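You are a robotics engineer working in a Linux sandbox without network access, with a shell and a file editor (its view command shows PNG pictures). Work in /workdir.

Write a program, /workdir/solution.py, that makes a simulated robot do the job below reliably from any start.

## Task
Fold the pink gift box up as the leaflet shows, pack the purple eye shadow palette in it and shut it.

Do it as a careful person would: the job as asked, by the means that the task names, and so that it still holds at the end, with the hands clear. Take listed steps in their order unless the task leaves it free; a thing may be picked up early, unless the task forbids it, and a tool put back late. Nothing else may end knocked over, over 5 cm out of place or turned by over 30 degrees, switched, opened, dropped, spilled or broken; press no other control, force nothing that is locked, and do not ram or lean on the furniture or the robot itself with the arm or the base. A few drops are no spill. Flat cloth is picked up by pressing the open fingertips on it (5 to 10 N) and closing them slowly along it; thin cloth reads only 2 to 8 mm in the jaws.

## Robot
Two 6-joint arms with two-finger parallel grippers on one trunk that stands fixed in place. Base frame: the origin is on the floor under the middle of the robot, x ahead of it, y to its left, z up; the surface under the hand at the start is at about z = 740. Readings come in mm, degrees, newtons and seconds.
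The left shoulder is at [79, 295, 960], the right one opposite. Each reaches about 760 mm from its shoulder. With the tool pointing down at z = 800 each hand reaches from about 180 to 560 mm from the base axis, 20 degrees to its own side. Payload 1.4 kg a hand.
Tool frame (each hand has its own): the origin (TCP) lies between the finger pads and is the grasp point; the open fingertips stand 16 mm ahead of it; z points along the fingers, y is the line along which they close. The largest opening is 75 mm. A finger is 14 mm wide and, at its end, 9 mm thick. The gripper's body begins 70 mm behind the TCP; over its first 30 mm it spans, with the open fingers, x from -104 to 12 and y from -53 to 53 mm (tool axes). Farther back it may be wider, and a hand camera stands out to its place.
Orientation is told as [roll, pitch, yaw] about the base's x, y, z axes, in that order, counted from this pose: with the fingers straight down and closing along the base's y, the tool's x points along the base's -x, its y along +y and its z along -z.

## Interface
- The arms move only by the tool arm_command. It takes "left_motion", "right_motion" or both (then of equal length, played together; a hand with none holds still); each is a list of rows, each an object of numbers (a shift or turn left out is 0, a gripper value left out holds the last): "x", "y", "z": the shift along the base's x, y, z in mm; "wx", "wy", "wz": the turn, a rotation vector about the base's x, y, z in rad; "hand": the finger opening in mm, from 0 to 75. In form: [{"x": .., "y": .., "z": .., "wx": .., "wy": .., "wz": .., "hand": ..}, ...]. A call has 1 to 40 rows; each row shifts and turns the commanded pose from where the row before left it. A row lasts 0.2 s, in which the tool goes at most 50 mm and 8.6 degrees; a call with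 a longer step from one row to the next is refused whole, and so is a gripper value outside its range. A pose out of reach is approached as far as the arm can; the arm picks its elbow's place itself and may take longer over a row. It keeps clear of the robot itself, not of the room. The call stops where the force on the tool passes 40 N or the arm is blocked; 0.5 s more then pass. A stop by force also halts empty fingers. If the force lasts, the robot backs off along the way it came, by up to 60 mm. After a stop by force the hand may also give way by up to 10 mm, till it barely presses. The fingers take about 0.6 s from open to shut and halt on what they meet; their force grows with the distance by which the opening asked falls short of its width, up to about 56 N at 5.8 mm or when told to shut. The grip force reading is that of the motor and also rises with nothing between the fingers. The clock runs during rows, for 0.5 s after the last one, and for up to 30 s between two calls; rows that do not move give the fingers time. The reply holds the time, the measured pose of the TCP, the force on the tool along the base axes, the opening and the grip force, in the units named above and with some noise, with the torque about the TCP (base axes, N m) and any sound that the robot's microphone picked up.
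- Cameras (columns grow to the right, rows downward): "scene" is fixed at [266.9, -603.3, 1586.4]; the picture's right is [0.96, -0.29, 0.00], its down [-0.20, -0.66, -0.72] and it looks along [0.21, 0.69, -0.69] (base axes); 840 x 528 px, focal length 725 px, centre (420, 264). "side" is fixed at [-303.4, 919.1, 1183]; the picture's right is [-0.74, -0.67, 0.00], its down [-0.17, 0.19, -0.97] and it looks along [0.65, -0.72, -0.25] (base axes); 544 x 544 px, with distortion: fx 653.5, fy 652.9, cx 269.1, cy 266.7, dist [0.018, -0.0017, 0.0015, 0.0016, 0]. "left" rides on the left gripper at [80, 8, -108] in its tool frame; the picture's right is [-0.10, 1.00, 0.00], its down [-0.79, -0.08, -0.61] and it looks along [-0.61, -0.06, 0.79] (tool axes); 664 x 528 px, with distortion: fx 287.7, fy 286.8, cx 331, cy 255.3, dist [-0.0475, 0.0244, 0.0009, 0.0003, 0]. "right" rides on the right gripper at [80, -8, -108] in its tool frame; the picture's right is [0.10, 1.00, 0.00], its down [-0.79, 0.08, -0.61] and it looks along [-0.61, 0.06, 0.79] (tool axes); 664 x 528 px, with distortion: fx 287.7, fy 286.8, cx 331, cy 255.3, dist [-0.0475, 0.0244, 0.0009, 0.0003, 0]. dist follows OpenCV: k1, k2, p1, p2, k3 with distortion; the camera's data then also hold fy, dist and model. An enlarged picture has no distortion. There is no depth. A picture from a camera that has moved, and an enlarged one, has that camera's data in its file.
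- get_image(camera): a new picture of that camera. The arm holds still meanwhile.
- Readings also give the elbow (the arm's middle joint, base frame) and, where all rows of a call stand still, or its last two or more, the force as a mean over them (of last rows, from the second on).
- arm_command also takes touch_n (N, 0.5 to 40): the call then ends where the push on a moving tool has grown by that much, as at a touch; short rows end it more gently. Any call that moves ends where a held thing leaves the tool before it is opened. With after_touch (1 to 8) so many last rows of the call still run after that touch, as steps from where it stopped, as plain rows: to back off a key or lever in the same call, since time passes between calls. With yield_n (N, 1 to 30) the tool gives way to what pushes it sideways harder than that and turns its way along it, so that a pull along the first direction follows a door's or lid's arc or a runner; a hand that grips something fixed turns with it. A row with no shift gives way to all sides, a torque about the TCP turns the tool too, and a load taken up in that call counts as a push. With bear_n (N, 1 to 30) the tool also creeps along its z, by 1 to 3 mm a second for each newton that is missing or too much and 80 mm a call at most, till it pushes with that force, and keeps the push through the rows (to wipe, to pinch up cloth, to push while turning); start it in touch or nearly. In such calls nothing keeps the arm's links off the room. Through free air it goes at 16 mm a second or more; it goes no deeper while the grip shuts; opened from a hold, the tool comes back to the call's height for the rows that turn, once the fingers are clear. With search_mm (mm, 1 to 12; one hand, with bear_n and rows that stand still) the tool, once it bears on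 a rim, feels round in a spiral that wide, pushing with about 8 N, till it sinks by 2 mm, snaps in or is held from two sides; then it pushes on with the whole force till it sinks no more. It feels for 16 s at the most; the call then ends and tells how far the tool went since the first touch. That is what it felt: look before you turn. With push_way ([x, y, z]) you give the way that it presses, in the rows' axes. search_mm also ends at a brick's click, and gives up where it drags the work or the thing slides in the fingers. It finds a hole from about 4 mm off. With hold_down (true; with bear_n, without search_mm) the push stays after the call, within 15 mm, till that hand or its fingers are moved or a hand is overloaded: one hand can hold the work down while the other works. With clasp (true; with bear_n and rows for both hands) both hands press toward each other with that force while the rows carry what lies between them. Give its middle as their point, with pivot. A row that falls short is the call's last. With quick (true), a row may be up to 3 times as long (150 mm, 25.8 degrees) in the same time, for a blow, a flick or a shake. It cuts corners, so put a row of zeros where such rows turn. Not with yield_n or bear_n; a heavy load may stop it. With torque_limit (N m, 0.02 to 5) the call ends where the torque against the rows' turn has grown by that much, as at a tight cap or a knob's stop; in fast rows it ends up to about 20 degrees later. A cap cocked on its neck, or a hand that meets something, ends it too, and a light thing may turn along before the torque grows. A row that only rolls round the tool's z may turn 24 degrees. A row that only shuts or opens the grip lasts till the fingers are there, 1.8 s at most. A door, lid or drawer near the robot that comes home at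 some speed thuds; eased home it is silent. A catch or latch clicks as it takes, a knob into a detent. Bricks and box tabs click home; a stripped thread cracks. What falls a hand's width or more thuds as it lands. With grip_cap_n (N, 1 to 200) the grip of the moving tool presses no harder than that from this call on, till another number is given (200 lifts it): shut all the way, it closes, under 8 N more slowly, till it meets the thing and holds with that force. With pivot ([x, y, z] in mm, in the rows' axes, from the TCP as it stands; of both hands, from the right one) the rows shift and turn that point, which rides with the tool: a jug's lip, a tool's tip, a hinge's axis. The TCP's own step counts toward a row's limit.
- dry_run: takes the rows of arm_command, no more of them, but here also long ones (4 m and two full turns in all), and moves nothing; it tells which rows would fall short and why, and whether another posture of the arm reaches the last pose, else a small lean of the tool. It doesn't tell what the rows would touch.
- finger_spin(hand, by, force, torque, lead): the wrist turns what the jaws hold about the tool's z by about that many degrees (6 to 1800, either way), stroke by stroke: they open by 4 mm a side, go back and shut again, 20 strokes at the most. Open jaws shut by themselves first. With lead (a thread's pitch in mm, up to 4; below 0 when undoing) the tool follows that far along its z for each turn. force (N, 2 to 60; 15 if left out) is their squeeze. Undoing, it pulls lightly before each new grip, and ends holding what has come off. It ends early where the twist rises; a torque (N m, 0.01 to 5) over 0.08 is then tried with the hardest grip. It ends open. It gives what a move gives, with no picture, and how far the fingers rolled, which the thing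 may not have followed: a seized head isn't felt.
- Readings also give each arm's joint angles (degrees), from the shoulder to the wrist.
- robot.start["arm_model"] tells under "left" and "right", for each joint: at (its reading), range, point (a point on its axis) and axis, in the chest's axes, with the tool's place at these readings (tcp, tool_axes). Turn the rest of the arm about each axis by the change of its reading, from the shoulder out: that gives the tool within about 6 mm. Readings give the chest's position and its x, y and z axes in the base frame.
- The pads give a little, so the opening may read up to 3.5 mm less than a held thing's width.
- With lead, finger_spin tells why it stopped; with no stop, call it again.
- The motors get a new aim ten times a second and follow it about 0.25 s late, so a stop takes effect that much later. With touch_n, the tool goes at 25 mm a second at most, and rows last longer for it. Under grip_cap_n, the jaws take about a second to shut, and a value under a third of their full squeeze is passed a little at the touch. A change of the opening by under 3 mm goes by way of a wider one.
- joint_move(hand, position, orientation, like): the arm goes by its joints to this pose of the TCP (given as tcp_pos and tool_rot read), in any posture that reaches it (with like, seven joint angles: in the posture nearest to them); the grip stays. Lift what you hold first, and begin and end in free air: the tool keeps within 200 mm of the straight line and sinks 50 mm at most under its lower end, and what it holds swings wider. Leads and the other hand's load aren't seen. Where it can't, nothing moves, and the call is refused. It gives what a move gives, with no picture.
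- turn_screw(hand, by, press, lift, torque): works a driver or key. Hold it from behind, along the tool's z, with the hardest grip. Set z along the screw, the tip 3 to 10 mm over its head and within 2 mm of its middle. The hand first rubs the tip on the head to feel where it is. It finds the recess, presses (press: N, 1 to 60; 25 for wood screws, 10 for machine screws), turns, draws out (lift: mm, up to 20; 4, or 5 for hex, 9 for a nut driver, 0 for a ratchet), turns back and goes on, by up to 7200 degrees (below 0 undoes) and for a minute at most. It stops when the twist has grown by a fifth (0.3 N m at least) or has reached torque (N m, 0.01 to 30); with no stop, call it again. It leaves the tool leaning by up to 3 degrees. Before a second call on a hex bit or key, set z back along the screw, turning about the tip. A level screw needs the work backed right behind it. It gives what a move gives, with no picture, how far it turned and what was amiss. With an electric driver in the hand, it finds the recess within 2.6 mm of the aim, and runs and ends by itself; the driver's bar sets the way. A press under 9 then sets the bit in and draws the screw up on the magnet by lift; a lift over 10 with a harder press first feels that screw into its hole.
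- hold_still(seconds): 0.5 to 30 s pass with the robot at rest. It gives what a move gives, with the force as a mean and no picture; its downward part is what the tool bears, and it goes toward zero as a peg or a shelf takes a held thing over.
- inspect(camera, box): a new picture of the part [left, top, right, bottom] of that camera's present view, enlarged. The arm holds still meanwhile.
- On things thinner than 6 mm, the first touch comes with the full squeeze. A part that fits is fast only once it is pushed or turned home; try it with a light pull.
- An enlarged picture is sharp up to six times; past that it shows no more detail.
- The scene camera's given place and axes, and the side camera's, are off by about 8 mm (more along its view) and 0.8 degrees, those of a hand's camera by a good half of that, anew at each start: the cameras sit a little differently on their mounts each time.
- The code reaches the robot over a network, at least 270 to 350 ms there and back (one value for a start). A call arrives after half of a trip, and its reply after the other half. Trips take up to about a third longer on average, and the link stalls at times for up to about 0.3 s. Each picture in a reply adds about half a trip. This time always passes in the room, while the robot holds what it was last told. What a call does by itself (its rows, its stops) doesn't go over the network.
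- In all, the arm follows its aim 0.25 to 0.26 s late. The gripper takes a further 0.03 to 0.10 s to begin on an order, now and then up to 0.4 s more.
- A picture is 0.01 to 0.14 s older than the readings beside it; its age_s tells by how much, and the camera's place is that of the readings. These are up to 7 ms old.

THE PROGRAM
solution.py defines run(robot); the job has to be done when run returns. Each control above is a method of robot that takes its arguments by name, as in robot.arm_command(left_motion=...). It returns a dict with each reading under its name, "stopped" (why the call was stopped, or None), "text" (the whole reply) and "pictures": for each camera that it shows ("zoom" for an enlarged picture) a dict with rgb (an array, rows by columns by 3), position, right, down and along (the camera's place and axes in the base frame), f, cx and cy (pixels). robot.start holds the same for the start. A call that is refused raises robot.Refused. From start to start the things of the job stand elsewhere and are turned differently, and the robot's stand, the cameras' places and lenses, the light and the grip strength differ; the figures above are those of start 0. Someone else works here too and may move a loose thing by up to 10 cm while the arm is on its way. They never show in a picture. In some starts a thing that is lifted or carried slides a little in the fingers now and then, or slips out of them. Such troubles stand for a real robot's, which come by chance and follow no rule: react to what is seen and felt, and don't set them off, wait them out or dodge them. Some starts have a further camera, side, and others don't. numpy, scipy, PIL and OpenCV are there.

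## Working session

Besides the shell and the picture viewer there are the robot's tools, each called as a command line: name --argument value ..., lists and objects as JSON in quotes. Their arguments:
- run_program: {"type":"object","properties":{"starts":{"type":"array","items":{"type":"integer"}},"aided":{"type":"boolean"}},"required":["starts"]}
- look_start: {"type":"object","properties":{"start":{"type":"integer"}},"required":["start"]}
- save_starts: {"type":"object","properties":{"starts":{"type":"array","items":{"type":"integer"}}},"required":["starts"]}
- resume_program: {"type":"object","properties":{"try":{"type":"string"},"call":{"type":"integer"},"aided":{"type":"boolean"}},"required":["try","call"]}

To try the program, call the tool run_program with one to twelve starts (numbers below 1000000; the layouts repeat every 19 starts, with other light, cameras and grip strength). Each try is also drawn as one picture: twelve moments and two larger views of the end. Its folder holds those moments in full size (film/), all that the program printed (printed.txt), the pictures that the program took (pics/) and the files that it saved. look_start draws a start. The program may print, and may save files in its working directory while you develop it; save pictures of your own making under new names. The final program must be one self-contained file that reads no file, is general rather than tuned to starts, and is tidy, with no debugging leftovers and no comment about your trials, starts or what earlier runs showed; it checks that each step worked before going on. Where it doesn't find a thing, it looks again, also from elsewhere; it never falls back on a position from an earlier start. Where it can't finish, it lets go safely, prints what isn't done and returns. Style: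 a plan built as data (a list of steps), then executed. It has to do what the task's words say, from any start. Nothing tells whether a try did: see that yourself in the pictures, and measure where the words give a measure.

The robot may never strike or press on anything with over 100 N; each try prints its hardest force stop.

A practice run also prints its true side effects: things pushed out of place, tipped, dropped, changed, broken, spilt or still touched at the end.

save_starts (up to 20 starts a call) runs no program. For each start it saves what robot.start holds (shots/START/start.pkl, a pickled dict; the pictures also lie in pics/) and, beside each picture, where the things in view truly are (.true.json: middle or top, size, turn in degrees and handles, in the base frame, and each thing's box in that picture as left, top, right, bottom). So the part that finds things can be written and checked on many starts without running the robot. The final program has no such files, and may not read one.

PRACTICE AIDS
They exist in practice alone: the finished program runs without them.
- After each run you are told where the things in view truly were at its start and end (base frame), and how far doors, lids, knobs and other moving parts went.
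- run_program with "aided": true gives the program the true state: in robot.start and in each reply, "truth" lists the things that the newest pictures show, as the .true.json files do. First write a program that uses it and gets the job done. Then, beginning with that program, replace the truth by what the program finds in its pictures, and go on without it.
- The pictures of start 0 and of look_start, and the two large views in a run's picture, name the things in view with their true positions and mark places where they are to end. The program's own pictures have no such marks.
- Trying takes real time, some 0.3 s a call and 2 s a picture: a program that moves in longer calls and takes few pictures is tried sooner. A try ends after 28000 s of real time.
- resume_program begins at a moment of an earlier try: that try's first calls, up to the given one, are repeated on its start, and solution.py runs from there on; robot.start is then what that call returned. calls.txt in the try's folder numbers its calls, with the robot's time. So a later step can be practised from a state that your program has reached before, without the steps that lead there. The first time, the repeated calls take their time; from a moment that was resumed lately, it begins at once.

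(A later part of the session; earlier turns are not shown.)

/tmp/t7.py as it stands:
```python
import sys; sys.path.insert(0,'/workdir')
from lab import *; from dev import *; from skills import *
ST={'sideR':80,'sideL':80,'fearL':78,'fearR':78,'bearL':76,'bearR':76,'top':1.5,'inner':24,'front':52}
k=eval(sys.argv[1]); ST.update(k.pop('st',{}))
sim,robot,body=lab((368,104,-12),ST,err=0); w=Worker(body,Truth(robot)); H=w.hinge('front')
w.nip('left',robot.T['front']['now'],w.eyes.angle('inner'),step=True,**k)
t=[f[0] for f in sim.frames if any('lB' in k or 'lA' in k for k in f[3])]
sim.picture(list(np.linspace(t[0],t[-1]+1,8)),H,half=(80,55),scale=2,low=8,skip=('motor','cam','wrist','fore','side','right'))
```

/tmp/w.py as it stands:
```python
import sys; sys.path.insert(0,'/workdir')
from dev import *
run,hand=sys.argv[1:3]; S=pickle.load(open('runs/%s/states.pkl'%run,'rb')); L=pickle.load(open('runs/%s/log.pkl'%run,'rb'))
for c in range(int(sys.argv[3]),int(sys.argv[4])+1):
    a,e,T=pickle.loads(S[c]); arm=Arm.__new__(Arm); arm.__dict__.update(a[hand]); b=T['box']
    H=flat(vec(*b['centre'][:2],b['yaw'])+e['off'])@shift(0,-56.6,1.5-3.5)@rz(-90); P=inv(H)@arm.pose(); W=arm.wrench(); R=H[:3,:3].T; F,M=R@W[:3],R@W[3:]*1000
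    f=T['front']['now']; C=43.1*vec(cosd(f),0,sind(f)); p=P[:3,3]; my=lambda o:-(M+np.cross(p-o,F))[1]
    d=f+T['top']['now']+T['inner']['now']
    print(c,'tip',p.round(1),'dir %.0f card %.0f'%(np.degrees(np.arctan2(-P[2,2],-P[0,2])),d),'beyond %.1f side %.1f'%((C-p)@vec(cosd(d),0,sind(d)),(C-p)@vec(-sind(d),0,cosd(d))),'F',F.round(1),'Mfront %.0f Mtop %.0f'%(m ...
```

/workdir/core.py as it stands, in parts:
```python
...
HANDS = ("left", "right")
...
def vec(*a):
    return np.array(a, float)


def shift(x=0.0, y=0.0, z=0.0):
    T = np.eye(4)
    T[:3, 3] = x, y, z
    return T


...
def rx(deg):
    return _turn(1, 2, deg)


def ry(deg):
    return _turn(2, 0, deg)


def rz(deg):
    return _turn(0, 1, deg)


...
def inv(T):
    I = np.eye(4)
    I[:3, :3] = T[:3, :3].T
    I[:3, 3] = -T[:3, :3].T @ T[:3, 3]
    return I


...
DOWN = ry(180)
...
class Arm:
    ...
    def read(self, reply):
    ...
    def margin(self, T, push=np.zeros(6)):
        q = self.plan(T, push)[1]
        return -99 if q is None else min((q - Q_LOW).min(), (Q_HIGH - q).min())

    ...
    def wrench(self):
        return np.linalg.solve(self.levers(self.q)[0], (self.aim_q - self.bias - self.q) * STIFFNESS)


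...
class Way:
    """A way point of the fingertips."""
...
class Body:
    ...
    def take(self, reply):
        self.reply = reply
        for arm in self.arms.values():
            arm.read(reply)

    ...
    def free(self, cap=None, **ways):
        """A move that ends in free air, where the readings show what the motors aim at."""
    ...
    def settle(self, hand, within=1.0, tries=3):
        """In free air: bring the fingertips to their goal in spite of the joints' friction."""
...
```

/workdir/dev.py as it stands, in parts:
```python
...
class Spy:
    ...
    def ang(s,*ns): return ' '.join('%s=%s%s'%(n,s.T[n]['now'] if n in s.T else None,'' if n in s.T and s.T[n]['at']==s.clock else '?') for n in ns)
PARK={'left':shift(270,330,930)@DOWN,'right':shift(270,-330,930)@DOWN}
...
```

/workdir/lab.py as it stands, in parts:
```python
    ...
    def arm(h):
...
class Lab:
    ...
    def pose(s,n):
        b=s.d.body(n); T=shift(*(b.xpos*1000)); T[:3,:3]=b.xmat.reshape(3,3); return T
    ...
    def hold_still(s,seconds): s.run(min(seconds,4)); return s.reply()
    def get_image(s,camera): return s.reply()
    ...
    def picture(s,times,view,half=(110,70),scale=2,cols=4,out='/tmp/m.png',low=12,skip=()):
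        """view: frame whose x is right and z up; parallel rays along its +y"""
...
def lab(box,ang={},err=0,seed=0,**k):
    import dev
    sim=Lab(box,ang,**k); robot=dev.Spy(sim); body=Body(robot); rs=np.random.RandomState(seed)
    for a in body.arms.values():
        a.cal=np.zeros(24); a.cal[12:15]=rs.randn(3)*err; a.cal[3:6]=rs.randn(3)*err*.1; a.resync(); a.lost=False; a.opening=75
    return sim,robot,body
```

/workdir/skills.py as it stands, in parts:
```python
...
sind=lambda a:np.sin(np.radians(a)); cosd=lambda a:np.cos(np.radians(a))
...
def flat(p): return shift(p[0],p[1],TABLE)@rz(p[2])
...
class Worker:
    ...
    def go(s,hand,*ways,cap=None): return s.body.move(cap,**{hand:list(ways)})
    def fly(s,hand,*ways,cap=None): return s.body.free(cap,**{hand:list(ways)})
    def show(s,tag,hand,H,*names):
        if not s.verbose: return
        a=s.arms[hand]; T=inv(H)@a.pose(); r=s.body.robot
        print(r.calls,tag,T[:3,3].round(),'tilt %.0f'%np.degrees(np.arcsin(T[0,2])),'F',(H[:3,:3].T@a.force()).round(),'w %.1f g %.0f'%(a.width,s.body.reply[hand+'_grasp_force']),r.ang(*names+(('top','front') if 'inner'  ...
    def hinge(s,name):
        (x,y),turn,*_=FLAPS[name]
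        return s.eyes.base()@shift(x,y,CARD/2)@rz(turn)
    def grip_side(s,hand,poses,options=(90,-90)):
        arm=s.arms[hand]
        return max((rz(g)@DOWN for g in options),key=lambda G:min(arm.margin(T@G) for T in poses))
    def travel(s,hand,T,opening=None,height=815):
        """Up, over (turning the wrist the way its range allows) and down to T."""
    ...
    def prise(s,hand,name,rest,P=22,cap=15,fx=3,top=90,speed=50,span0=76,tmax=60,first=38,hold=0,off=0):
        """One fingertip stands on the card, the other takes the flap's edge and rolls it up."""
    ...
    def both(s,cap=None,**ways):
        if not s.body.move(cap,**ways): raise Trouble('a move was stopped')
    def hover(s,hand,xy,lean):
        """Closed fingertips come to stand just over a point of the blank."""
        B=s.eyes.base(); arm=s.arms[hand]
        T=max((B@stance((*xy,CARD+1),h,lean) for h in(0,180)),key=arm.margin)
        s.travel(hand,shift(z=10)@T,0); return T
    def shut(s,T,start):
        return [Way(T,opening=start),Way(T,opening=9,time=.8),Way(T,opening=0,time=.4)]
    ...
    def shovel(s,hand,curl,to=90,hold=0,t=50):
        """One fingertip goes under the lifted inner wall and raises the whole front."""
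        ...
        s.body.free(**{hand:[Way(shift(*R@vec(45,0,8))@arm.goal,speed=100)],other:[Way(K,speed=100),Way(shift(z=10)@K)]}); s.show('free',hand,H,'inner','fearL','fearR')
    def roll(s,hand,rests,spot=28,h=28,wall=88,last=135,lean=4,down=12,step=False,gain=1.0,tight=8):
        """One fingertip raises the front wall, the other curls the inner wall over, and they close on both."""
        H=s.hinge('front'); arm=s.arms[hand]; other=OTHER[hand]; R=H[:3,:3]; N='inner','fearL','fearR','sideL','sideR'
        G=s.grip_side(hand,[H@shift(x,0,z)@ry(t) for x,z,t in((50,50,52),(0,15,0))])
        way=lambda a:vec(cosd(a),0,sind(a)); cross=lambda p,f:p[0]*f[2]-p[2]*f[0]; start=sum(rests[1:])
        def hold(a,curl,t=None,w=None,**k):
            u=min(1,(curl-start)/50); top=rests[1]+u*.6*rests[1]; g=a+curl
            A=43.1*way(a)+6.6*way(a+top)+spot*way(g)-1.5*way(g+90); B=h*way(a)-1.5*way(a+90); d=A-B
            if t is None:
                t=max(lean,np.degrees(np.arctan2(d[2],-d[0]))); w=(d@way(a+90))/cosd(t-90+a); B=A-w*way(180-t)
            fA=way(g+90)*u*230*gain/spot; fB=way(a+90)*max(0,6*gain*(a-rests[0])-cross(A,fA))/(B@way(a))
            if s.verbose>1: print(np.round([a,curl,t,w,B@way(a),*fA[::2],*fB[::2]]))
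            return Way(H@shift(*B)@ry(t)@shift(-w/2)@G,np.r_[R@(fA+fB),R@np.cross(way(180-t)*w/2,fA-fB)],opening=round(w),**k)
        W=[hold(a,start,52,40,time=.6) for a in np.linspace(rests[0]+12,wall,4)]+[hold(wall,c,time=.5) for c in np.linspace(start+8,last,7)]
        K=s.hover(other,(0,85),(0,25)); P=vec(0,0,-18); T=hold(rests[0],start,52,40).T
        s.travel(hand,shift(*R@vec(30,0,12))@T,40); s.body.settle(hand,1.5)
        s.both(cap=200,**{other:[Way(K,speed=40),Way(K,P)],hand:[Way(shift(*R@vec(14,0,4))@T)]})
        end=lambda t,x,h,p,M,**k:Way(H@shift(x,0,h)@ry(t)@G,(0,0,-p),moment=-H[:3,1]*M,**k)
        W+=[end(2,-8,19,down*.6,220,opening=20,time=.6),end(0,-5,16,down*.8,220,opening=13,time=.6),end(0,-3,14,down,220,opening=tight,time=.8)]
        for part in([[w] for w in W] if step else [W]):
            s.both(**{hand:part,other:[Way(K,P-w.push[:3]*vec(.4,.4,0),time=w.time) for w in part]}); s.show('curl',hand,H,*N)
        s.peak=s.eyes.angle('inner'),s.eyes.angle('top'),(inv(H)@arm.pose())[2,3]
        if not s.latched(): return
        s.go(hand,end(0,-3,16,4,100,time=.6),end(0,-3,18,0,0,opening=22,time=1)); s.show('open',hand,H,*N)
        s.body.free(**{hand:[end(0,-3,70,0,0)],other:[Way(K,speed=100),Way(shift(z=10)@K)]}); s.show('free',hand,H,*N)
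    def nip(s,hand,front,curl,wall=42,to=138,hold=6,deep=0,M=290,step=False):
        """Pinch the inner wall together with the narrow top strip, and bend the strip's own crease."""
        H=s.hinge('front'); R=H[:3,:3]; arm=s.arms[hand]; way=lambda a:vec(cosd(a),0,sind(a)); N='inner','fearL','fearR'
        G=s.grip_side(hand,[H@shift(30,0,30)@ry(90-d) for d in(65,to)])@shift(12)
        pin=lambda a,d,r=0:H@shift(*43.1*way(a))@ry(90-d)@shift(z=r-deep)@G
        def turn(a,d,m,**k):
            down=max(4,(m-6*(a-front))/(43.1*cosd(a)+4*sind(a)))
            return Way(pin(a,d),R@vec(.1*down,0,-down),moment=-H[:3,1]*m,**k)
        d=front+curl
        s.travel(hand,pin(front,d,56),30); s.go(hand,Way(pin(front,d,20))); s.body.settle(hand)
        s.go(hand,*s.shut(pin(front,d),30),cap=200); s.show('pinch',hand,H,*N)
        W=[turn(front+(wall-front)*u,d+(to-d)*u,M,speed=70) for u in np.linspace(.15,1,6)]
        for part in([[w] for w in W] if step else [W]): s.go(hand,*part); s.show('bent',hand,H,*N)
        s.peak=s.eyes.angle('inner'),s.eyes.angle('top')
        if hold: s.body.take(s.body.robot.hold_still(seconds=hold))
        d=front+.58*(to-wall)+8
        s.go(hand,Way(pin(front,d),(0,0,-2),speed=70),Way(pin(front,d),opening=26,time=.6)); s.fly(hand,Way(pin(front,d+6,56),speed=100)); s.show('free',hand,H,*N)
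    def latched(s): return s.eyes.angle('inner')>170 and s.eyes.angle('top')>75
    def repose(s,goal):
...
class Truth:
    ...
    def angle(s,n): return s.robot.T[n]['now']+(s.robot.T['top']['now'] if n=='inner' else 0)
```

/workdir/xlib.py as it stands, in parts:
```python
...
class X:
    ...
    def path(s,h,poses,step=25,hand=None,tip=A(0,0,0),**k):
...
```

View /workdir/runs/033_start7/film.png

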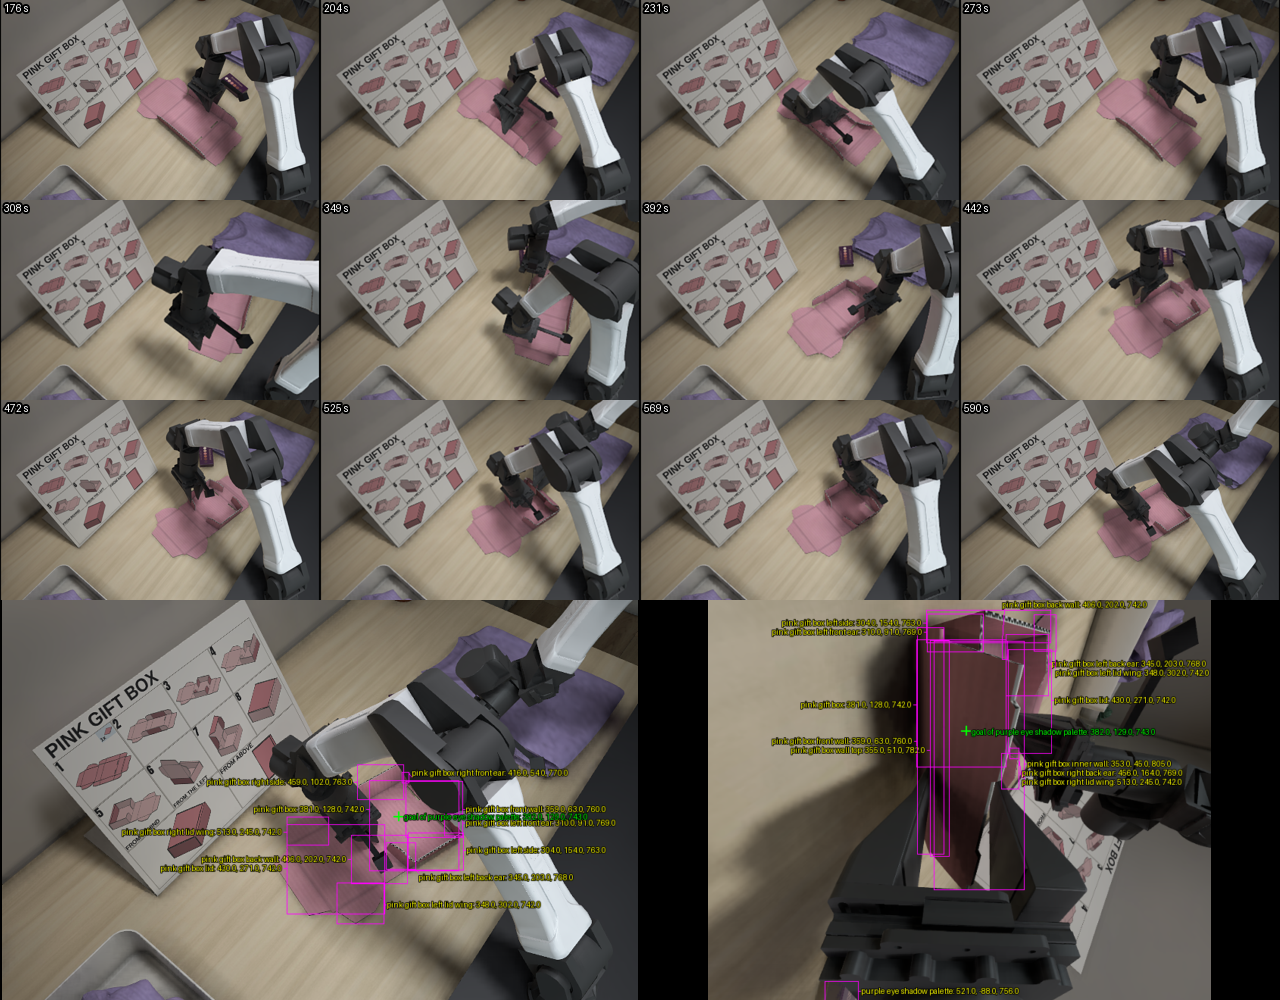

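```bash
cd /workdir
python3 - <<'E'
s=open('skills.py').read()
new='''    def nip(s,hand,front,curl,goal=100,hold=5,deep=-1.5,P=22,step=False):
        """Pinch the inner wall together with the narrow top strip, and bend the strip's own crease."""
        H=s.hinge('front'); R=H[:3,:3]; arm=s.arms[hand]; way=lambda a:vec(cosd(a),0,sind(a)); N='inner','fearL','fearR'
        G=s.grip_side(hand,[H@shift(35,0,z)@ry(90-d) for d,z in((front+curl,30),(115,15))])@shift(12)
        pin=lambda a,d,r=0:H@shift(*43.1*way(a))@ry(90-d)@shift(z=r-deep)@G
        def state():
            T=inv(H)@arm.pose(); d=np.degrees(np.arctan2(-T[2,2],-T[0,2]))
            return np.degrees(np.arcsin(np.clip((T[2,3]+deep*sind(d))/43.1,0,1))),d
        turn=lambda a,d,p,**k:Way(pin(a,d),R@vec(.2*p,0,-p),moment=-H[:3,1]*20*p,**k)
        d=front+curl
        s.travel(hand,pin(front,d,56),34); s.go(hand,Way(pin(front,d,20))); s.body.settle(hand)
        s.go(hand,*s.shut(pin(front,d),34),cap=200); s.show('pinch',hand,H,*N)
        s.go(hand,turn(front-8,d,P)); s.show('press',hand,H,*N)
        for _ in range(4):
            a,now=state()
            if now-a>goal-8: break
            d=min(d+min(30,goal-now+a),130)
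            if arm.margin(pin(25,d),turn(25,d,P).push)<2: break
            s.go(hand,turn(min(front-8,a),d,np.interp(a,(12,35),(.6*P,P)),speed=70)); s.show('bent',hand,H,*N); print('   est',np.round(state()))
        s.peak=s.eyes.angle('inner'),s.eyes.angle('top')
        if hold: s.body.take(s.body.robot.hold_still(seconds=hold))
        a,now=state(); H=shift(*(arm.pose()[:3,3]-pin(a,now)[:3,3])*vec(1,1,0))@H
        front=min(front,a+25); d=front+.56*(now-a)+.6*curl
        s.go(hand,Way(pin(front,d),(0,0,-1),speed=70),Way(pin(front,d),opening=36,time=.6)); s.fly(hand,Way(pin(front,d,56),speed=100)); s.show('free',hand,H,*N)
'''
i=s.index("    def nip("); j=s.index("    def latched(")
s=s[:i]+new+s[j:]; open('skills.py','w').write(s)
E
sed -i "s/w.nip('left'/w.nip('right'/; s/'lB' in k or 'lA'/'rB' in k or 'rA'/; s/'side','right'/'side','left'/" /tmp/t7.py
for d in -4 -1.5 2 4; do python3 /tmp/t7.py "dict(deep=$d,st=dict(top=4,inner=14.5))"; done
```

```text
Traceback (most recent call last):
  File "/tmp/t7.py", line 6, in <module>
    w.nip('right',robot.T['front']['now'],w.eyes.angle('inner'),step=True,**k)
    ~~~~~^^^^^^^^^^^^^^^^^^^^^^^^^^^^^^^^^^^^^^^^^^^^^^^^^^^^^^^^^^^^^^^^^^^^^
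  File "/workdir/skills.py", line 192, in nip
    s.travel(hand,pin(front,d,56),34); s.go(hand,Way(pin(front,d,20))); s.body.settle(hand)
    ~~~~~~~~^^^^^^^^^^^^^^^^^^^^^^^^^
  File "/workdir/skills.py", line 35, in travel
    a,b=top(a),top(b); qa,qb=arm.plan(a,Z)[0],arm.plan(b,Z)[0]
               ~~~^^^
  File "/workdir/skills.py", line 32, in top
    raise Trouble('no way for the %s arm'%hand)
core.Trouble: no way for the right arm
Traceback (most recent call last):
  File "/tmp/t7.py", line 6, in <module>
    w.nip('right',robot.T['front']['now'],w.eyes.angle('inner'),step=True,**k)
    ~~~~~^^^^^^^^^^^^^^^^^^^^^^^^^^^^^^^^^^^^^^^^^^^^^^^^^^^^^^^^^^^^^^^^^^^^^
  File "/workdir/skills.py", line 192, in nip
    s.travel(hand,pin(front,d,56),34); s.go(hand,Way(pin(front,d,20))); s.body.settle(hand)
    ~~~~~~~~^^^^^^^^^^^^^^^^^^^^^^^^^
  File "/workdir/skills.py", line 35, in travel
    a,b=top(a),top(b); qa,qb=arm.plan(a,Z)[0],arm.plan(b,Z)[0]
               ~~~^^^
  File "/workdir/skills.py", line 32, in top
    raise Trouble('no way for the %s arm'%hand)
core.Trouble: no way for the right arm
Traceback (most recent call last):
  File "/tmp/t7.py", line 6, in <module>
    w.nip('right',robot.T['front']['now'],w.eyes.angle('inner'),step=True,**k)
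    ~~~~~^^^^^^^^^^^^^^^^^^^^^^^^^^^^^^^^^^^^^^^^^^^^^^^^^^^^^^^^^^^^^^^^^^^^^
  File "/workdir/skills.py", line 192, in nip
    s.travel(hand,pin(front,d,56),34); s.go(hand,Way(pin(front,d,20))); s.body.settle(hand)
    ~~~~~~~~^^^^^^^^^^^^^^^^^^^^^^^^^
  File "/workdir/skills.py", line 35, in travel
    a,b=top(a),top(b); qa,qb=arm.plan(a,Z)[0],arm.plan(b,Z)[0]
               ~~~^^^
  File "/workdir/skills.py", line 32, in top
    raise Trouble('no way for the %s arm'%hand)
core.Trouble: no way for the right arm
Traceback (most recent call last):
  File "/tmp/t7.py", line 6, in <module>
    w.nip('right',robot.T['front']['now'],w.eyes.angle('inner'),step=True,**k)
    ~~~~~^^^^^^^^^^^^^^^^^^^^^^^^^^^^^^^^^^^^^^^^^^^^^^^^^^^^^^^^^^^^^^^^^^^^^
  File "/workdir/skills.py", line 192, in nip
    s.travel(hand,pin(front,d,56),34); s.go(hand,Way(pin(front,d,20))); s.body.settle(hand)
    ~~~~~~~~^^^^^^^^^^^^^^^^^^^^^^^^^
  File "/workdir/skills.py", line 35, in travel
    a,b=top(a),top(b); qa,qb=arm.plan(a,Z)[0],arm.plan(b,Z)[0]
               ~~~^^^
  File "/workdir/skills.py", line 32, in top
    raise Trouble('no way for the %s arm'%hand)
core.Trouble: no way for the right arm
```

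```bash
cd /workdir; sed -i "s/w.nip('right'/w.nip('left'/; s/'rB' in k or 'rA'/'lB' in k or 'lA'/; s/'side','left'/'side','right'/" /tmp/t7.py
for d in -4 -1.5 2 4; do python3 /tmp/t7.py "dict(deep=$d,st=dict(top=4,inner=14.5))"; done
```

```text
4 pinch [ 25. -13.  39.] tilt -20 F [ 0. -0. -1.] w 3.0 g 56 inner=9.5 fL=79.1 fR=79.1 top=6.0 front=54.5 [369. 106. -12.]
5 press [ 49. -12.   3.] tilt -16 F [  5.   1. -13.] w 3.5 g 56 inner=35.5 fL=77.8 fR=77.8 top=39.0 front=47.2 [363.  85. -11.]
6 bent [ 51. -13.   5.] tilt 8 F [  2.   1. -12.] w 2.9 g 56 inner=60.9 fL=77.8 fR=77.8 top=37.2 front=46.5 [364.  84. -12.]
   est [ 1. 98.]
9 free [ 37. -10.  80.] tilt 2 F [-0. -0.  1.] w 36.0 g 0 inner=35.4 fL=78.3 fR=78.3 top=23.6 front=51.6 [365.  92. -12.]
4 pinch [ 22. -13.  38.] tilt -21 F [ 0. -0. -2.] w 3.0 g 56 inner=3.7 fL=80.0 fR=80.0 top=7.5 front=58.2 [368. 105. -12.]
5 press [ 46. -12.   1.] tilt -17 F [  5.   0. -13.] w 3.7 g 56 inner=13.8 fL=77.8 fR=77.8 top=60.7 front=46.5 [363.  86. -11.]
6 bent [ 47. -13.   4.] tilt 7 F [  3.   1. -13.] w 3.7 g 56 inner=15.0 fL=77.8 fR=77.8 top=81.0 front=46.2 [364.  86. -12.]
   est [ 3. 97.]
9 free [ 36. -10.  78.] tilt 2 F [-0. -0.  1.] w 36.0 g 0 inner=14.5 fL=78.2 fR=78.2 top=46.8 front=51.1 [363.  90. -12.]
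6 pinch [ 18. -12.  36.] tilt -22 F [ 1. -0. -3.] w 3.0 g 56 inner=0.5 fL=81.2 fR=81.2 top=4.8 front=63.2 [368. 104. -12.]
7 press [ 46. -12.   1.] tilt -16 F [  5.   1. -14.] w 3.5 g 56 inner=9.6 fL=77.9 fR=77.9 top=64.4 front=46.3 [363.  86. -11.]
8 bent [ 47. -13.   6.] tilt 10 F [  3.   1. -13.] w 3.6 g 56 inner=15.1 fL=77.8 fR=77.8 top=81.7 front=45.9 [364.  87. -12.]
   est [ 11. 100.]
   NOTE 9 ['HIT lbody-sideR 0.7']
9 bent [ 46. -13.  10.] tilt 21 F [  3.   1. -12.] w 3.6 g 56 inner=17.6 fL=77.8 fR=77.8 top=85.1 front=42.0 [365.  92. -12.]
   est [ 16. 111.]
12 free [ 23. -10.  79.] tilt 13 F [-0. -0.  1.] w 36.0 g 0 inner=14.5 fL=78.3 fR=78.3 top=49.6 front=51.7 [367. 101. -12.]
6 pinch [ 17. -12.  35.] tilt -22 F [ 1. -0. -3.] w 2.9 g 56 inner=0.3 fL=82.0 fR=82.0 top=2.1 front=66.0 [368. 103. -12.]
7 press [ 41. -12.  18.] tilt -17 F [  5.   0. -20.] w 6.3 g 56 inner=9.8 fL=78.1 fR=78.1 top=40.2 front=43.8 [366.  97. -11.]
8 bent [ 49. -12.   7.] tilt 12 F [  2.   0. -12.] w 3.6 g 56 inner=15.4 fL=77.8 fR=77.8 top=82.1 front=45.8 [364.  86. -11.]
   est [ 14. 102.]
   NOTE 9 ['HIT lbody-sideR 0.4']
9 bent [ 48. -12.  11.] tilt 23 F [  3.   1. -13.] w 3.5 g 56 inner=17.7 fL=77.8 fR=77.8 top=85.7 front=41.0 [365.  91. -12.]
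   est [ 20. 113.]
12 free [ 18. -10.  79.] tilt 16 F [-0. -0.  1.] w 36.0 g 0 inner=14.5 fL=78.3 fR=78.3 top=49.9 front=51.7 [367.  99. -12.]
```

```bash
cd /workdir; cat feas.py; cat > /tmp/r.py <<'E'
import sys; sys.path.insert(0,'/workdir')
from lab import *; from dev import *; from skills import *
sim,robot,body=lab((368,104,-12),{})
for box in ((368,104,-12),(350,90,-5),(340,60,10),(340,40,15),(350,90,45)):
  H=flat(box)@shift(0,-56.6,1.5)@rz(-90)
  for h in HANDS:
    for g in(90,-90):
      print(box,h,g,[int(body.arms[h].margin(H@shift(40,0,12)@ry(90-d)@rz(g)@DOWN)) for d in(35,50,70,90,100,110,120,130)])
E
python3 /tmp/r.py
```

```text
import sys; sys.path.insert(0,'/workdir')
from lab import *; from dev import *; from skills import *
sim,robot,body=lab((370,100,-28)); w=Worker(body,Truth(robot)); arms=body.arms
def Hn(B,name):
    (x,y),turn,*_=FLAPS[name]; return B@shift(x,y,1.5)@rz(turn)
def m_fold(h,B,name,to=143):
    H=Hn(B,name); D=FLAPS[name][2]; a=arms[h]; P=np.r_[0,0,-22,0,0,0]; Z=np.zeros(6)
    f=lambda G:min([a.margin(T@G,p) for T,p in((H@shift(D-30,0,1)@ry(3),P),(H@shift(D-30,0,70),Z),(H@shift(D-76,0,1)@ry(-45)@shift(30),P))])
    b=lambda G:min([a.margin(H@ry(90-p)@shift(z=r)@G) for p,r in((65,62),(to,18))])
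    return min(max(f(rz(g)@DOWN) for g in(90,-90)),max(b(rz(g)@DOWN) for g in(90,-90)) if to else 99)
def m_ear(h,B,name):
    pose=w.ear_poses(B,name,85); return max(min(arms[h].margin(pose(p,g,z)) for p,z in((8,65),(8,19),(60,19),(130,19))) for g in(0,180))
def m_v(h,B):
    H=B@shift(0,-56.6,1.5)@rz(-90)
    return max(min(arms[h].margin(H@ry(t)@shift(-14,0,r)@rz(g)@DOWN,np.r_[0,0,-p,0,0,0]) for t,r,p in((48,75,0),(45,25,8),(0,15,20),(0,70,0))) for g in(90,-90))
def table(poses):
    for p in poses:
        B=flat(p); o=[]
        for h in HANDS:
            o.append(h[0].upper()+': '+' '.join('%s%3.0f'%(n,max(-9,min(m,99))) for n,m in [(n,m_fold(h,B,n)) for n in('sideL','sideR','inner','wingL','wingR','flap')]+[(n,m_ear(h,B,n)) for n in(('bearL','bearR') if h=='left' else('fearL','fearR'))]+[('V',m_v(h,B))] if m>-5))
        print(p,' | '.join(o))
if __name__=='__main__':
    table([(x,y,a) for a in(-30,-15,0,15,30,45) for x,y in((340,30),(340,90),(390,30),(390,100))])
(368, 104, -12) left 90 [-99, -99, 17, 39, 48, 56, 59, 49]
(368, 104, -12) left -90 [-28, -5, -16, -25, -28, -31, -34, -36]
(368, 104, -12) right 90 [44, 52, 67, 39, 23, 4, -99, -99]
(368, 104, -12) right -90 [3, 0, 0, 2, 4, 7, -4, -99]
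(350, 90, -5) left 90 [-99, -99, 11, 39, 50, 60, 61, 52]
(350, 90, -5) left -90 [-99, -7, -7, -15, -18, -20, -22, -22]
(350, 90, -5) right 90 [42, 54, 66, 41, 27, 12, -99, -99]
(350, 90, -5) right -90 [-7, -10, -9, -5, -2, 0, 3, -13]
(340, 60, 10) left 90 [-99, -99, -99, 34, 49, 64, 67, 59]
(340, 60, 10) left -90 [-99, -99, 6, 1, 0, -1, -1, 0]
(340, 60, 10) right 90 [33, 49, 56, 41, 32, 21, 7, -99]
(340, 60, 10) right -90 [-42, -39, -34, -26, -22, -17, -12, -6]
(340, 40, 15) left 90 [-99, -99, -99, 30, 48, 60, 61, 59]
(340, 40, 15) left -90 [-99, -99, -5, 7, 6, 5, 5, 6]
(340, 40, 15) right 90 [33, 48, 53, 42, 34, 26, 15, 1]
(340, 40, 15) right -90 [-58, -52, -43, -35, -30, -25, -19, -13]
(350, 90, 45) left 90 [-99, -99, -99, 36, 41, 41, 41, 41]
(350, 90, 45) left -90 [-99, -99, -99, 26, 26, 26, 26, 26]
(350, 90, 45) right 90 [-99, -99, -99, 16, 17, 14, 4, -99]
(350, 90, 45) right -90 [-27, -38, -49, -58, -61, -56, -52, -46]
```

```bash
cd /workdir; python3 - <<'E'
s=open('skills.py').read()
new='''    def nip(s,hand,front,curl,to=110,hold=5,deep=-1,P=21,step=False):
        """Pinch the inner wall together with the narrow top strip, and bend the strip's own crease."""
        H=s.hinge('front'); R=H[:3,:3]; arm=s.arms[hand]; other=OTHER[hand]; way=lambda a:vec(cosd(a),0,sind(a)); N='inner','fearL','fearR'
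        G=s.grip_side(hand,[H@shift(35,0,z)@ry(90-d) for d,z in((front+curl,30),(100,15))])@shift(8)
        pin=lambda a,d,r=0:H@shift(*43.1*way(a))@ry(90-d)@shift(z=r-deep)@G
        turn=lambda a,d,p,**k:Way(pin(a,d),R@vec(.1*p,0,-p),moment=-H[:3,1]*20*p,**k)
        d=front+curl; to=next(t for t in range(to,80,-2) if arm.margin(pin(12,t),turn(12,t,P).push)>2)
        K=s.hover(other,(0,85),(0,25))
        s.travel(hand,pin(front,d,56),32); s.go(hand,Way(pin(front,d,16))); s.body.settle(hand)
        s.go(hand,*s.shut(pin(front,d),32),cap=200); s.show('pinch',hand,H,*N)
        s.both(**{other:[Way(K,speed=40),Way(K,(0,0,-14))],hand:[Way(pin(front,d),time=.6),turn(front-10,d,P)]}); s.show('press',hand,H,*N)
        W=[turn(10,t,p,speed=70) for t,p in zip(np.linspace(d+15,to,4),(P,P,.8*P,.6*P))]
        for part in([[w] for w in W] if step else [W]): s.both(**{hand:part}); s.show('bent',hand,H,*N)
        s.peak=s.eyes.angle('inner'),s.eyes.angle('top')
        if hold: s.body.take(s.body.robot.hold_still(seconds=hold))
        d=front+.55*(to-10)+.5*curl
        s.go(hand,Way(pin(front,min(d,to)),(0,0,-1),speed=70),Way(pin(front,min(d,to)),opening=36,time=.6))
        s.body.free(**{hand:[Way(pin(front,d,56)@rx(0),speed=100)],other:[Way(K,speed=100),Way(shift(z=10)@K)]}); s.show('free',hand,H,*N)
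'''
i=s.index("    def nip("); j=s.index("    def latched(")
s=s[:i]+new+s[j:]
s=s.replace("W=[hold(a,start,52,40,time=.6) for a in np.linspace(rests[0]+12,wall,4)]+","W=[hold(a,start,52,40,time=.6) for a in np.linspace(64,wall,4)]+")
s=s.replace("T=hold(rests[0],start,52,40).T\n        s.travel(hand,shift(*R@vec(30,0,12))@T,40)","T=hold(64,start,52,40).T; out=43.1*cosd(rests[0])-10\n        s.travel(hand,shift(*R@vec(out+22,0,4))@T,40)")
s=s.replace("hand:[Way(shift(*R@vec(14,0,4))@T)]})","hand:[Way(shift(*R@vec(out+8,0,2))@T)]})")
s=s.replace("6*gain*(a-rests[0])-cross(A,fA)","gain*min(225,6.5*(a-rests[0]))-cross(A,fA)")
open('skills.py','w').write(s)
E
cat > /tmp/t7.py <<'E'
import sys; sys.path.insert(0,'/workdir')
from lab import *; from dev import *; from skills import *
ST={'sideR':84,'sideL':84,'fearL':76,'fearR':76,'bearL':76,'bearR':76,'top':2,'inner':12,'front':0}
k=eval(sys.argv[1]); ST.update(k.pop('st',{}))
sim,robot,body=lab(k.pop('box',(360,98,-9)),ST,err=0); w=Worker(body,Truth(robot)); H=w.hinge('front'); A=lambda:[max(0,robot.T[n]['now']) for n in('front','top','inner')]
w.shovel('right',w.eyes.angle('inner'),to=k.pop('up',70),hold=3); t0=sim.d.time
w.nip('right',A()[0],A()[1]+A()[2],step=True,**k)
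w.verbose=0; w.roll('right',A(),wall=85); print(w.peak)
t=[f[0] for f in sim.frames if f[0]>t0 and any('rB' in k or 'rA' in k for k in f[3])]
sim.picture(t[::len(t)//16+1],H,half=(80,50),scale=2,low=8,skip=('motor','cam','wrist','fore','side','left'))
E
python3 /tmp/t7.py "{}"
```

```text
5 up [-14.  -1.  94.] tilt -52 F [-4.  0.  1.] w 54.1 g 1 inner=16.1 fL=86.3 fR=86.3 top=5.8 front=81.4 [360.  98.  -9.]
8 free [83.  2. 68.] tilt -50 F [ 1. -0.  0.] w 54.0 g 0 inner=12.0 fL=79.5 fR=79.5 top=2.0 front=46.0 [360.  98.  -9.]
13 pinch [26. -9. 35.] tilt -31 F [-0.  0. -2.] w 2.9 g 56 inner=2.2 fL=80.5 fR=80.5 top=4.5 front=52.4 [361.  98.  -9.]
   NOTE 14 ['right lag 109']
14 press [44. -9.  5.] tilt -27 F [  7.  -1. -14.] w 3.6 g 56 inner=12.4 fL=76.1 fR=76.1 top=45.7 front=6.3 [361.  98.  -9.]
15 bent [44. -9.  1.] tilt -14 F [  5.  -0. -19.] w 3.6 g 56 inner=12.7 fL=76.0 fR=76.0 top=64.3 front=-0.0 [361.  98.  -9.]
16 bent [44. -9.  1.] tilt -3 F [  4.  -0. -19.] w 3.6 g 56 inner=12.3 fL=76.0 fR=76.0 top=76.0 front=-0.0 [361.  98.  -9.]
17 bent [43. -9.  6.] tilt 8 F [  3.  -0. -16.] w 3.5 g 56 inner=12.0 fL=76.0 fR=76.0 top=82.2 front=5.3 [361.  98.  -9.]
18 bent [42. -9. 13.] tilt 20 F [  2.  -0. -14.] w 3.5 g 56 inner=12.6 fL=76.0 fR=76.0 top=84.6 front=13.6 [361.  98.  -9.]Traceback (most recent call last):
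  File "/tmp/t7.py", line 7, in <module>
    w.nip('right',A()[0],A()[1]+A()[2],step=True,**k)
    ~~~~~^^^^^^^^^^^^^^^^^^^^^^^^^^^^^^^^^^^^^^^^^^^^
  File "/workdir/skills.py", line 199, in nip
    s.body.free(**{hand:[Way(pin(front,d,56)@rx(0),speed=100)],other:[Way(K,speed=100),Way(shift(z=10)@K)]}); s.show('free',hand,H,*N)
    ~~~~~~~~~~~^^^^^^^^^^^^^^^^^^^^^^^^^^^^^^^^^^^^^^^^^^^^^^^^^^^^^^^^^^^^^^^^^^^^^^^^^^^^^^^^^^^^^^^^^^^^^
  File "/workdir/core.py", line 262, in free
    done = self.move(cap, **ways)
  File "/workdir/core.py", line 245, in move
    plans = {h: self._rows(self.arms[h], t + t[-1:] * (n - len(t))) for h, t in tracks.items()}
                ~~~~~~~~~~^^^^^^^^^^^^^^^^^^^^^^^^^^^^^^^^^^^^^^^^^
  File "/workdir/core.py", line 229, in _rows
    raise Trouble("the %s arm cannot reach %s" % (arm.hand, T[:3, 3].round()))
core.Trouble: the right arm cannot reach [341.  26. 809.]
```

View /tmp/m.png

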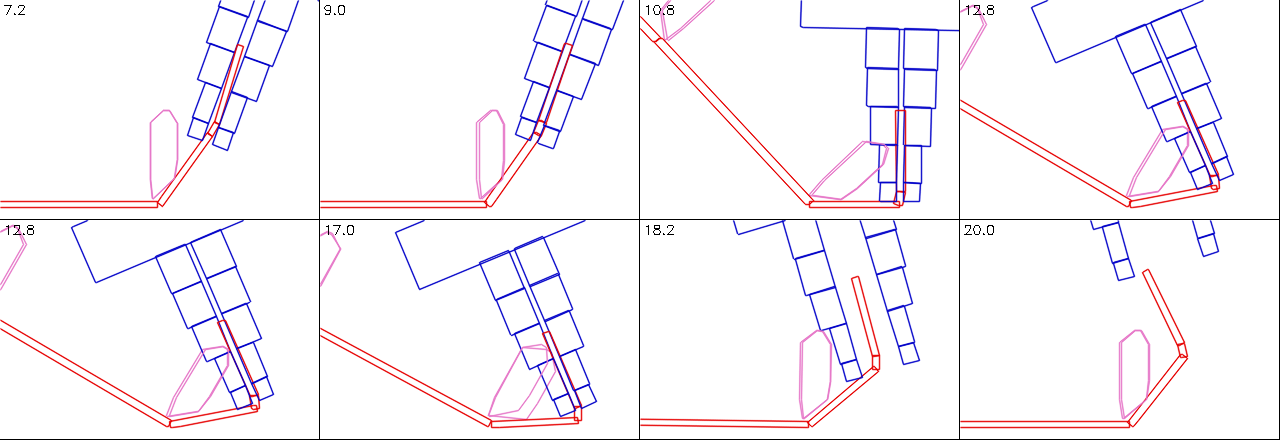

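```bash
cd /workdir; python3 - <<'E'
s=open('skills.py').read()
s=s.replace("def nip(s,hand,front,curl,to=110,hold=5,deep=-1,P=21","def nip(s,hand,front,curl,to=104,hold=5,deep=-1,P=20")
s=s.replace("hand:[Way(pin(front,d),time=.6),turn(front-10,d,P)]})","hand:[Way(pin(front,d),time=.6),turn(front-8,d+6,.7*P)]})")
s=s.replace("""W=[turn(10,t,p,speed=70) for t,p in zip(np.linspace(d+15,to,4),(P,P,.8*P,.6*P))]""","""W=[turn(a,t,p,speed=70) for a,t,p in zip((20,15,10,10),np.linspace(d+18,to,4),(.9*P,P,P,.8*P))]""")
s=s.replace("""        d=front+.55*(to-10)+.5*curl
        s.go(hand,Way(pin(front,min(d,to)),(0,0,-1),speed=70),Way(pin(front,min(d,to)),opening=36,time=.6))
        s.body.free(**{hand:[Way(pin(front,d,56)@rx(0),speed=100)]""","""        d=min(front+55,96)
        s.go(hand,Way(pin(front-4,d),(0,0,-1),speed=70),Way(pin(front-4,d),opening=40,time=.6))
        s.body.free(**{hand:[Way(pin(front,d,56),speed=100)]""")
open('skills.py','w').write(s)
E
python3 /tmp/t7.py "dict(up=62)"
```

```text
5 up [-3. -1. 92.] tilt -52 F [-4.  0.  1.] w 54.1 g 1 inner=16.0 fL=84.3 fR=84.3 top=5.7 front=72.8 [360.  98.  -9.]
8 free [86.  2. 63.] tilt -50 F [ 1. -0.  0.] w 54.0 g 0 inner=12.0 fL=78.4 fR=78.4 top=2.0 front=41.3 [360.  98.  -9.]
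13 pinch [29. -9. 32.] tilt -36 F [-0.  0. -2.] w 2.9 g 56 inner=2.4 fL=79.4 fR=79.4 top=4.6 front=47.4 [361.  99.  -9.]
14 press [41. -9. 15.] tilt -27 F [  3.  -0. -12.] w 3.7 g 56 inner=13.0 fL=76.1 fR=76.1 top=31.9 front=19.3 [361.  99.  -9.]
15 bent [43. -9.  3.] tilt -16 F [  5.  -0. -13.] w 3.6 g 56 inner=12.1 fL=76.0 fR=76.0 top=60.7 front=2.8 [361.  99.  -9.]
16 bent [43. -9.  1.] tilt -6 F [  5.  -0. -16.] w 3.6 g 56 inner=12.4 fL=76.0 fR=76.0 top=73.0 front=0.0 [361.  99.  -9.]
17 bent [43. -9.  3.] tilt 4 F [  4.  -0. -18.] w 3.5 g 56 inner=12.1 fL=76.0 fR=76.0 top=81.6 front=1.2 [361.  99.  -9.]
18 bent [43. -9.  8.] tilt 14 F [  3.  -0. -16.] w 3.5 g 56 inner=13.1 fL=76.0 fR=76.0 top=84.7 front=7.2 [361.  99.  -9.]
21 free [25. -7. 87.] tilt 6 F [-0. -0.  1.] w 40.0 g 0 inner=12.0 fL=76.9 fR=76.9 top=50.5 front=39.1 [361.  98.  -9.]
   NOTE 27 ['click']
(np.float64(179.9), np.float64(90.0), np.float64(27.72294229632439))
```

View /tmp/m.png

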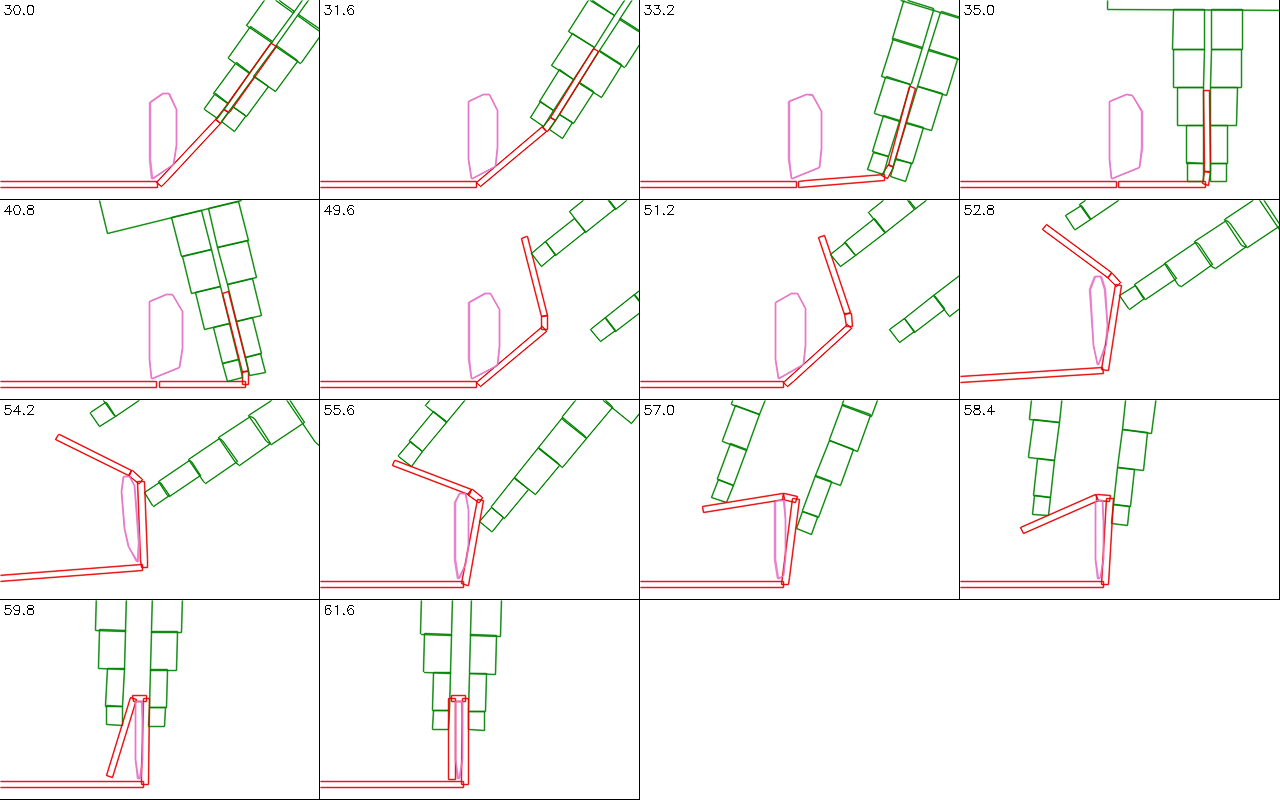

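```bash
cd /workdir; python3 - <<'E'
s=open('skills.py').read()
s=s.replace("def roll(s,hand,rests,spot=28,h=28,wall=88","def roll(s,hand,rests,spot=26,h=28,wall=85")
s=s.replace("-cross(A,fA))/(B@way(a))\n","-cross(A,fA))/(B@way(a)); fB-=way(a)*.35*np.linalg.norm(fB)\n")
open('skills.py','w').write(s)
E
python3 /tmp/t7.py "dict(up=62)" | tail -2; cat > solution.py <<'E'
import sys; sys.path.insert(0,'/workdir')
from dev import *
@session
def run(robot,body,eyes):
  tr=Truth(robot,eyes.off,-3.5); w=Worker(body,tr)
  park=lambda h:w.travel(h,PARK[h]); see=lambda:robot.get_image(camera='scene')
  see(); A=lambda:[max(0,robot.T[n]['now']) for n in('front','top','inner')]
  for _ in range(3):
    w.prise('left','inner',max(0,tr.angle('inner')),span0=73,tmax=27,first=48,top=52,speed=30); park('left'); see()
    if tr.angle('inner')>11: break
  w.shovel('right',tr.angle('inner'),to=62,hold=3); robot.get_image(camera='right'); print('SHOVELLED',robot.calls)
  w.nip('right',A()[0],A()[1]+A()[2],step=True); robot.get_image(camera='right'); print('NIPPED',robot.calls)
  if A()[1]>35: w.roll('right',A(),step=True)
  park('right'); park('left'); see(); print(robot.calls,robot.box(),robot.ang('front','top','inner','sideL','sideR','fearL','fearR'))
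E
```

```text
   NOTE 27 ['click']
(np.float64(179.8), np.float64(89.9), np.float64(12.460147865411273))
```

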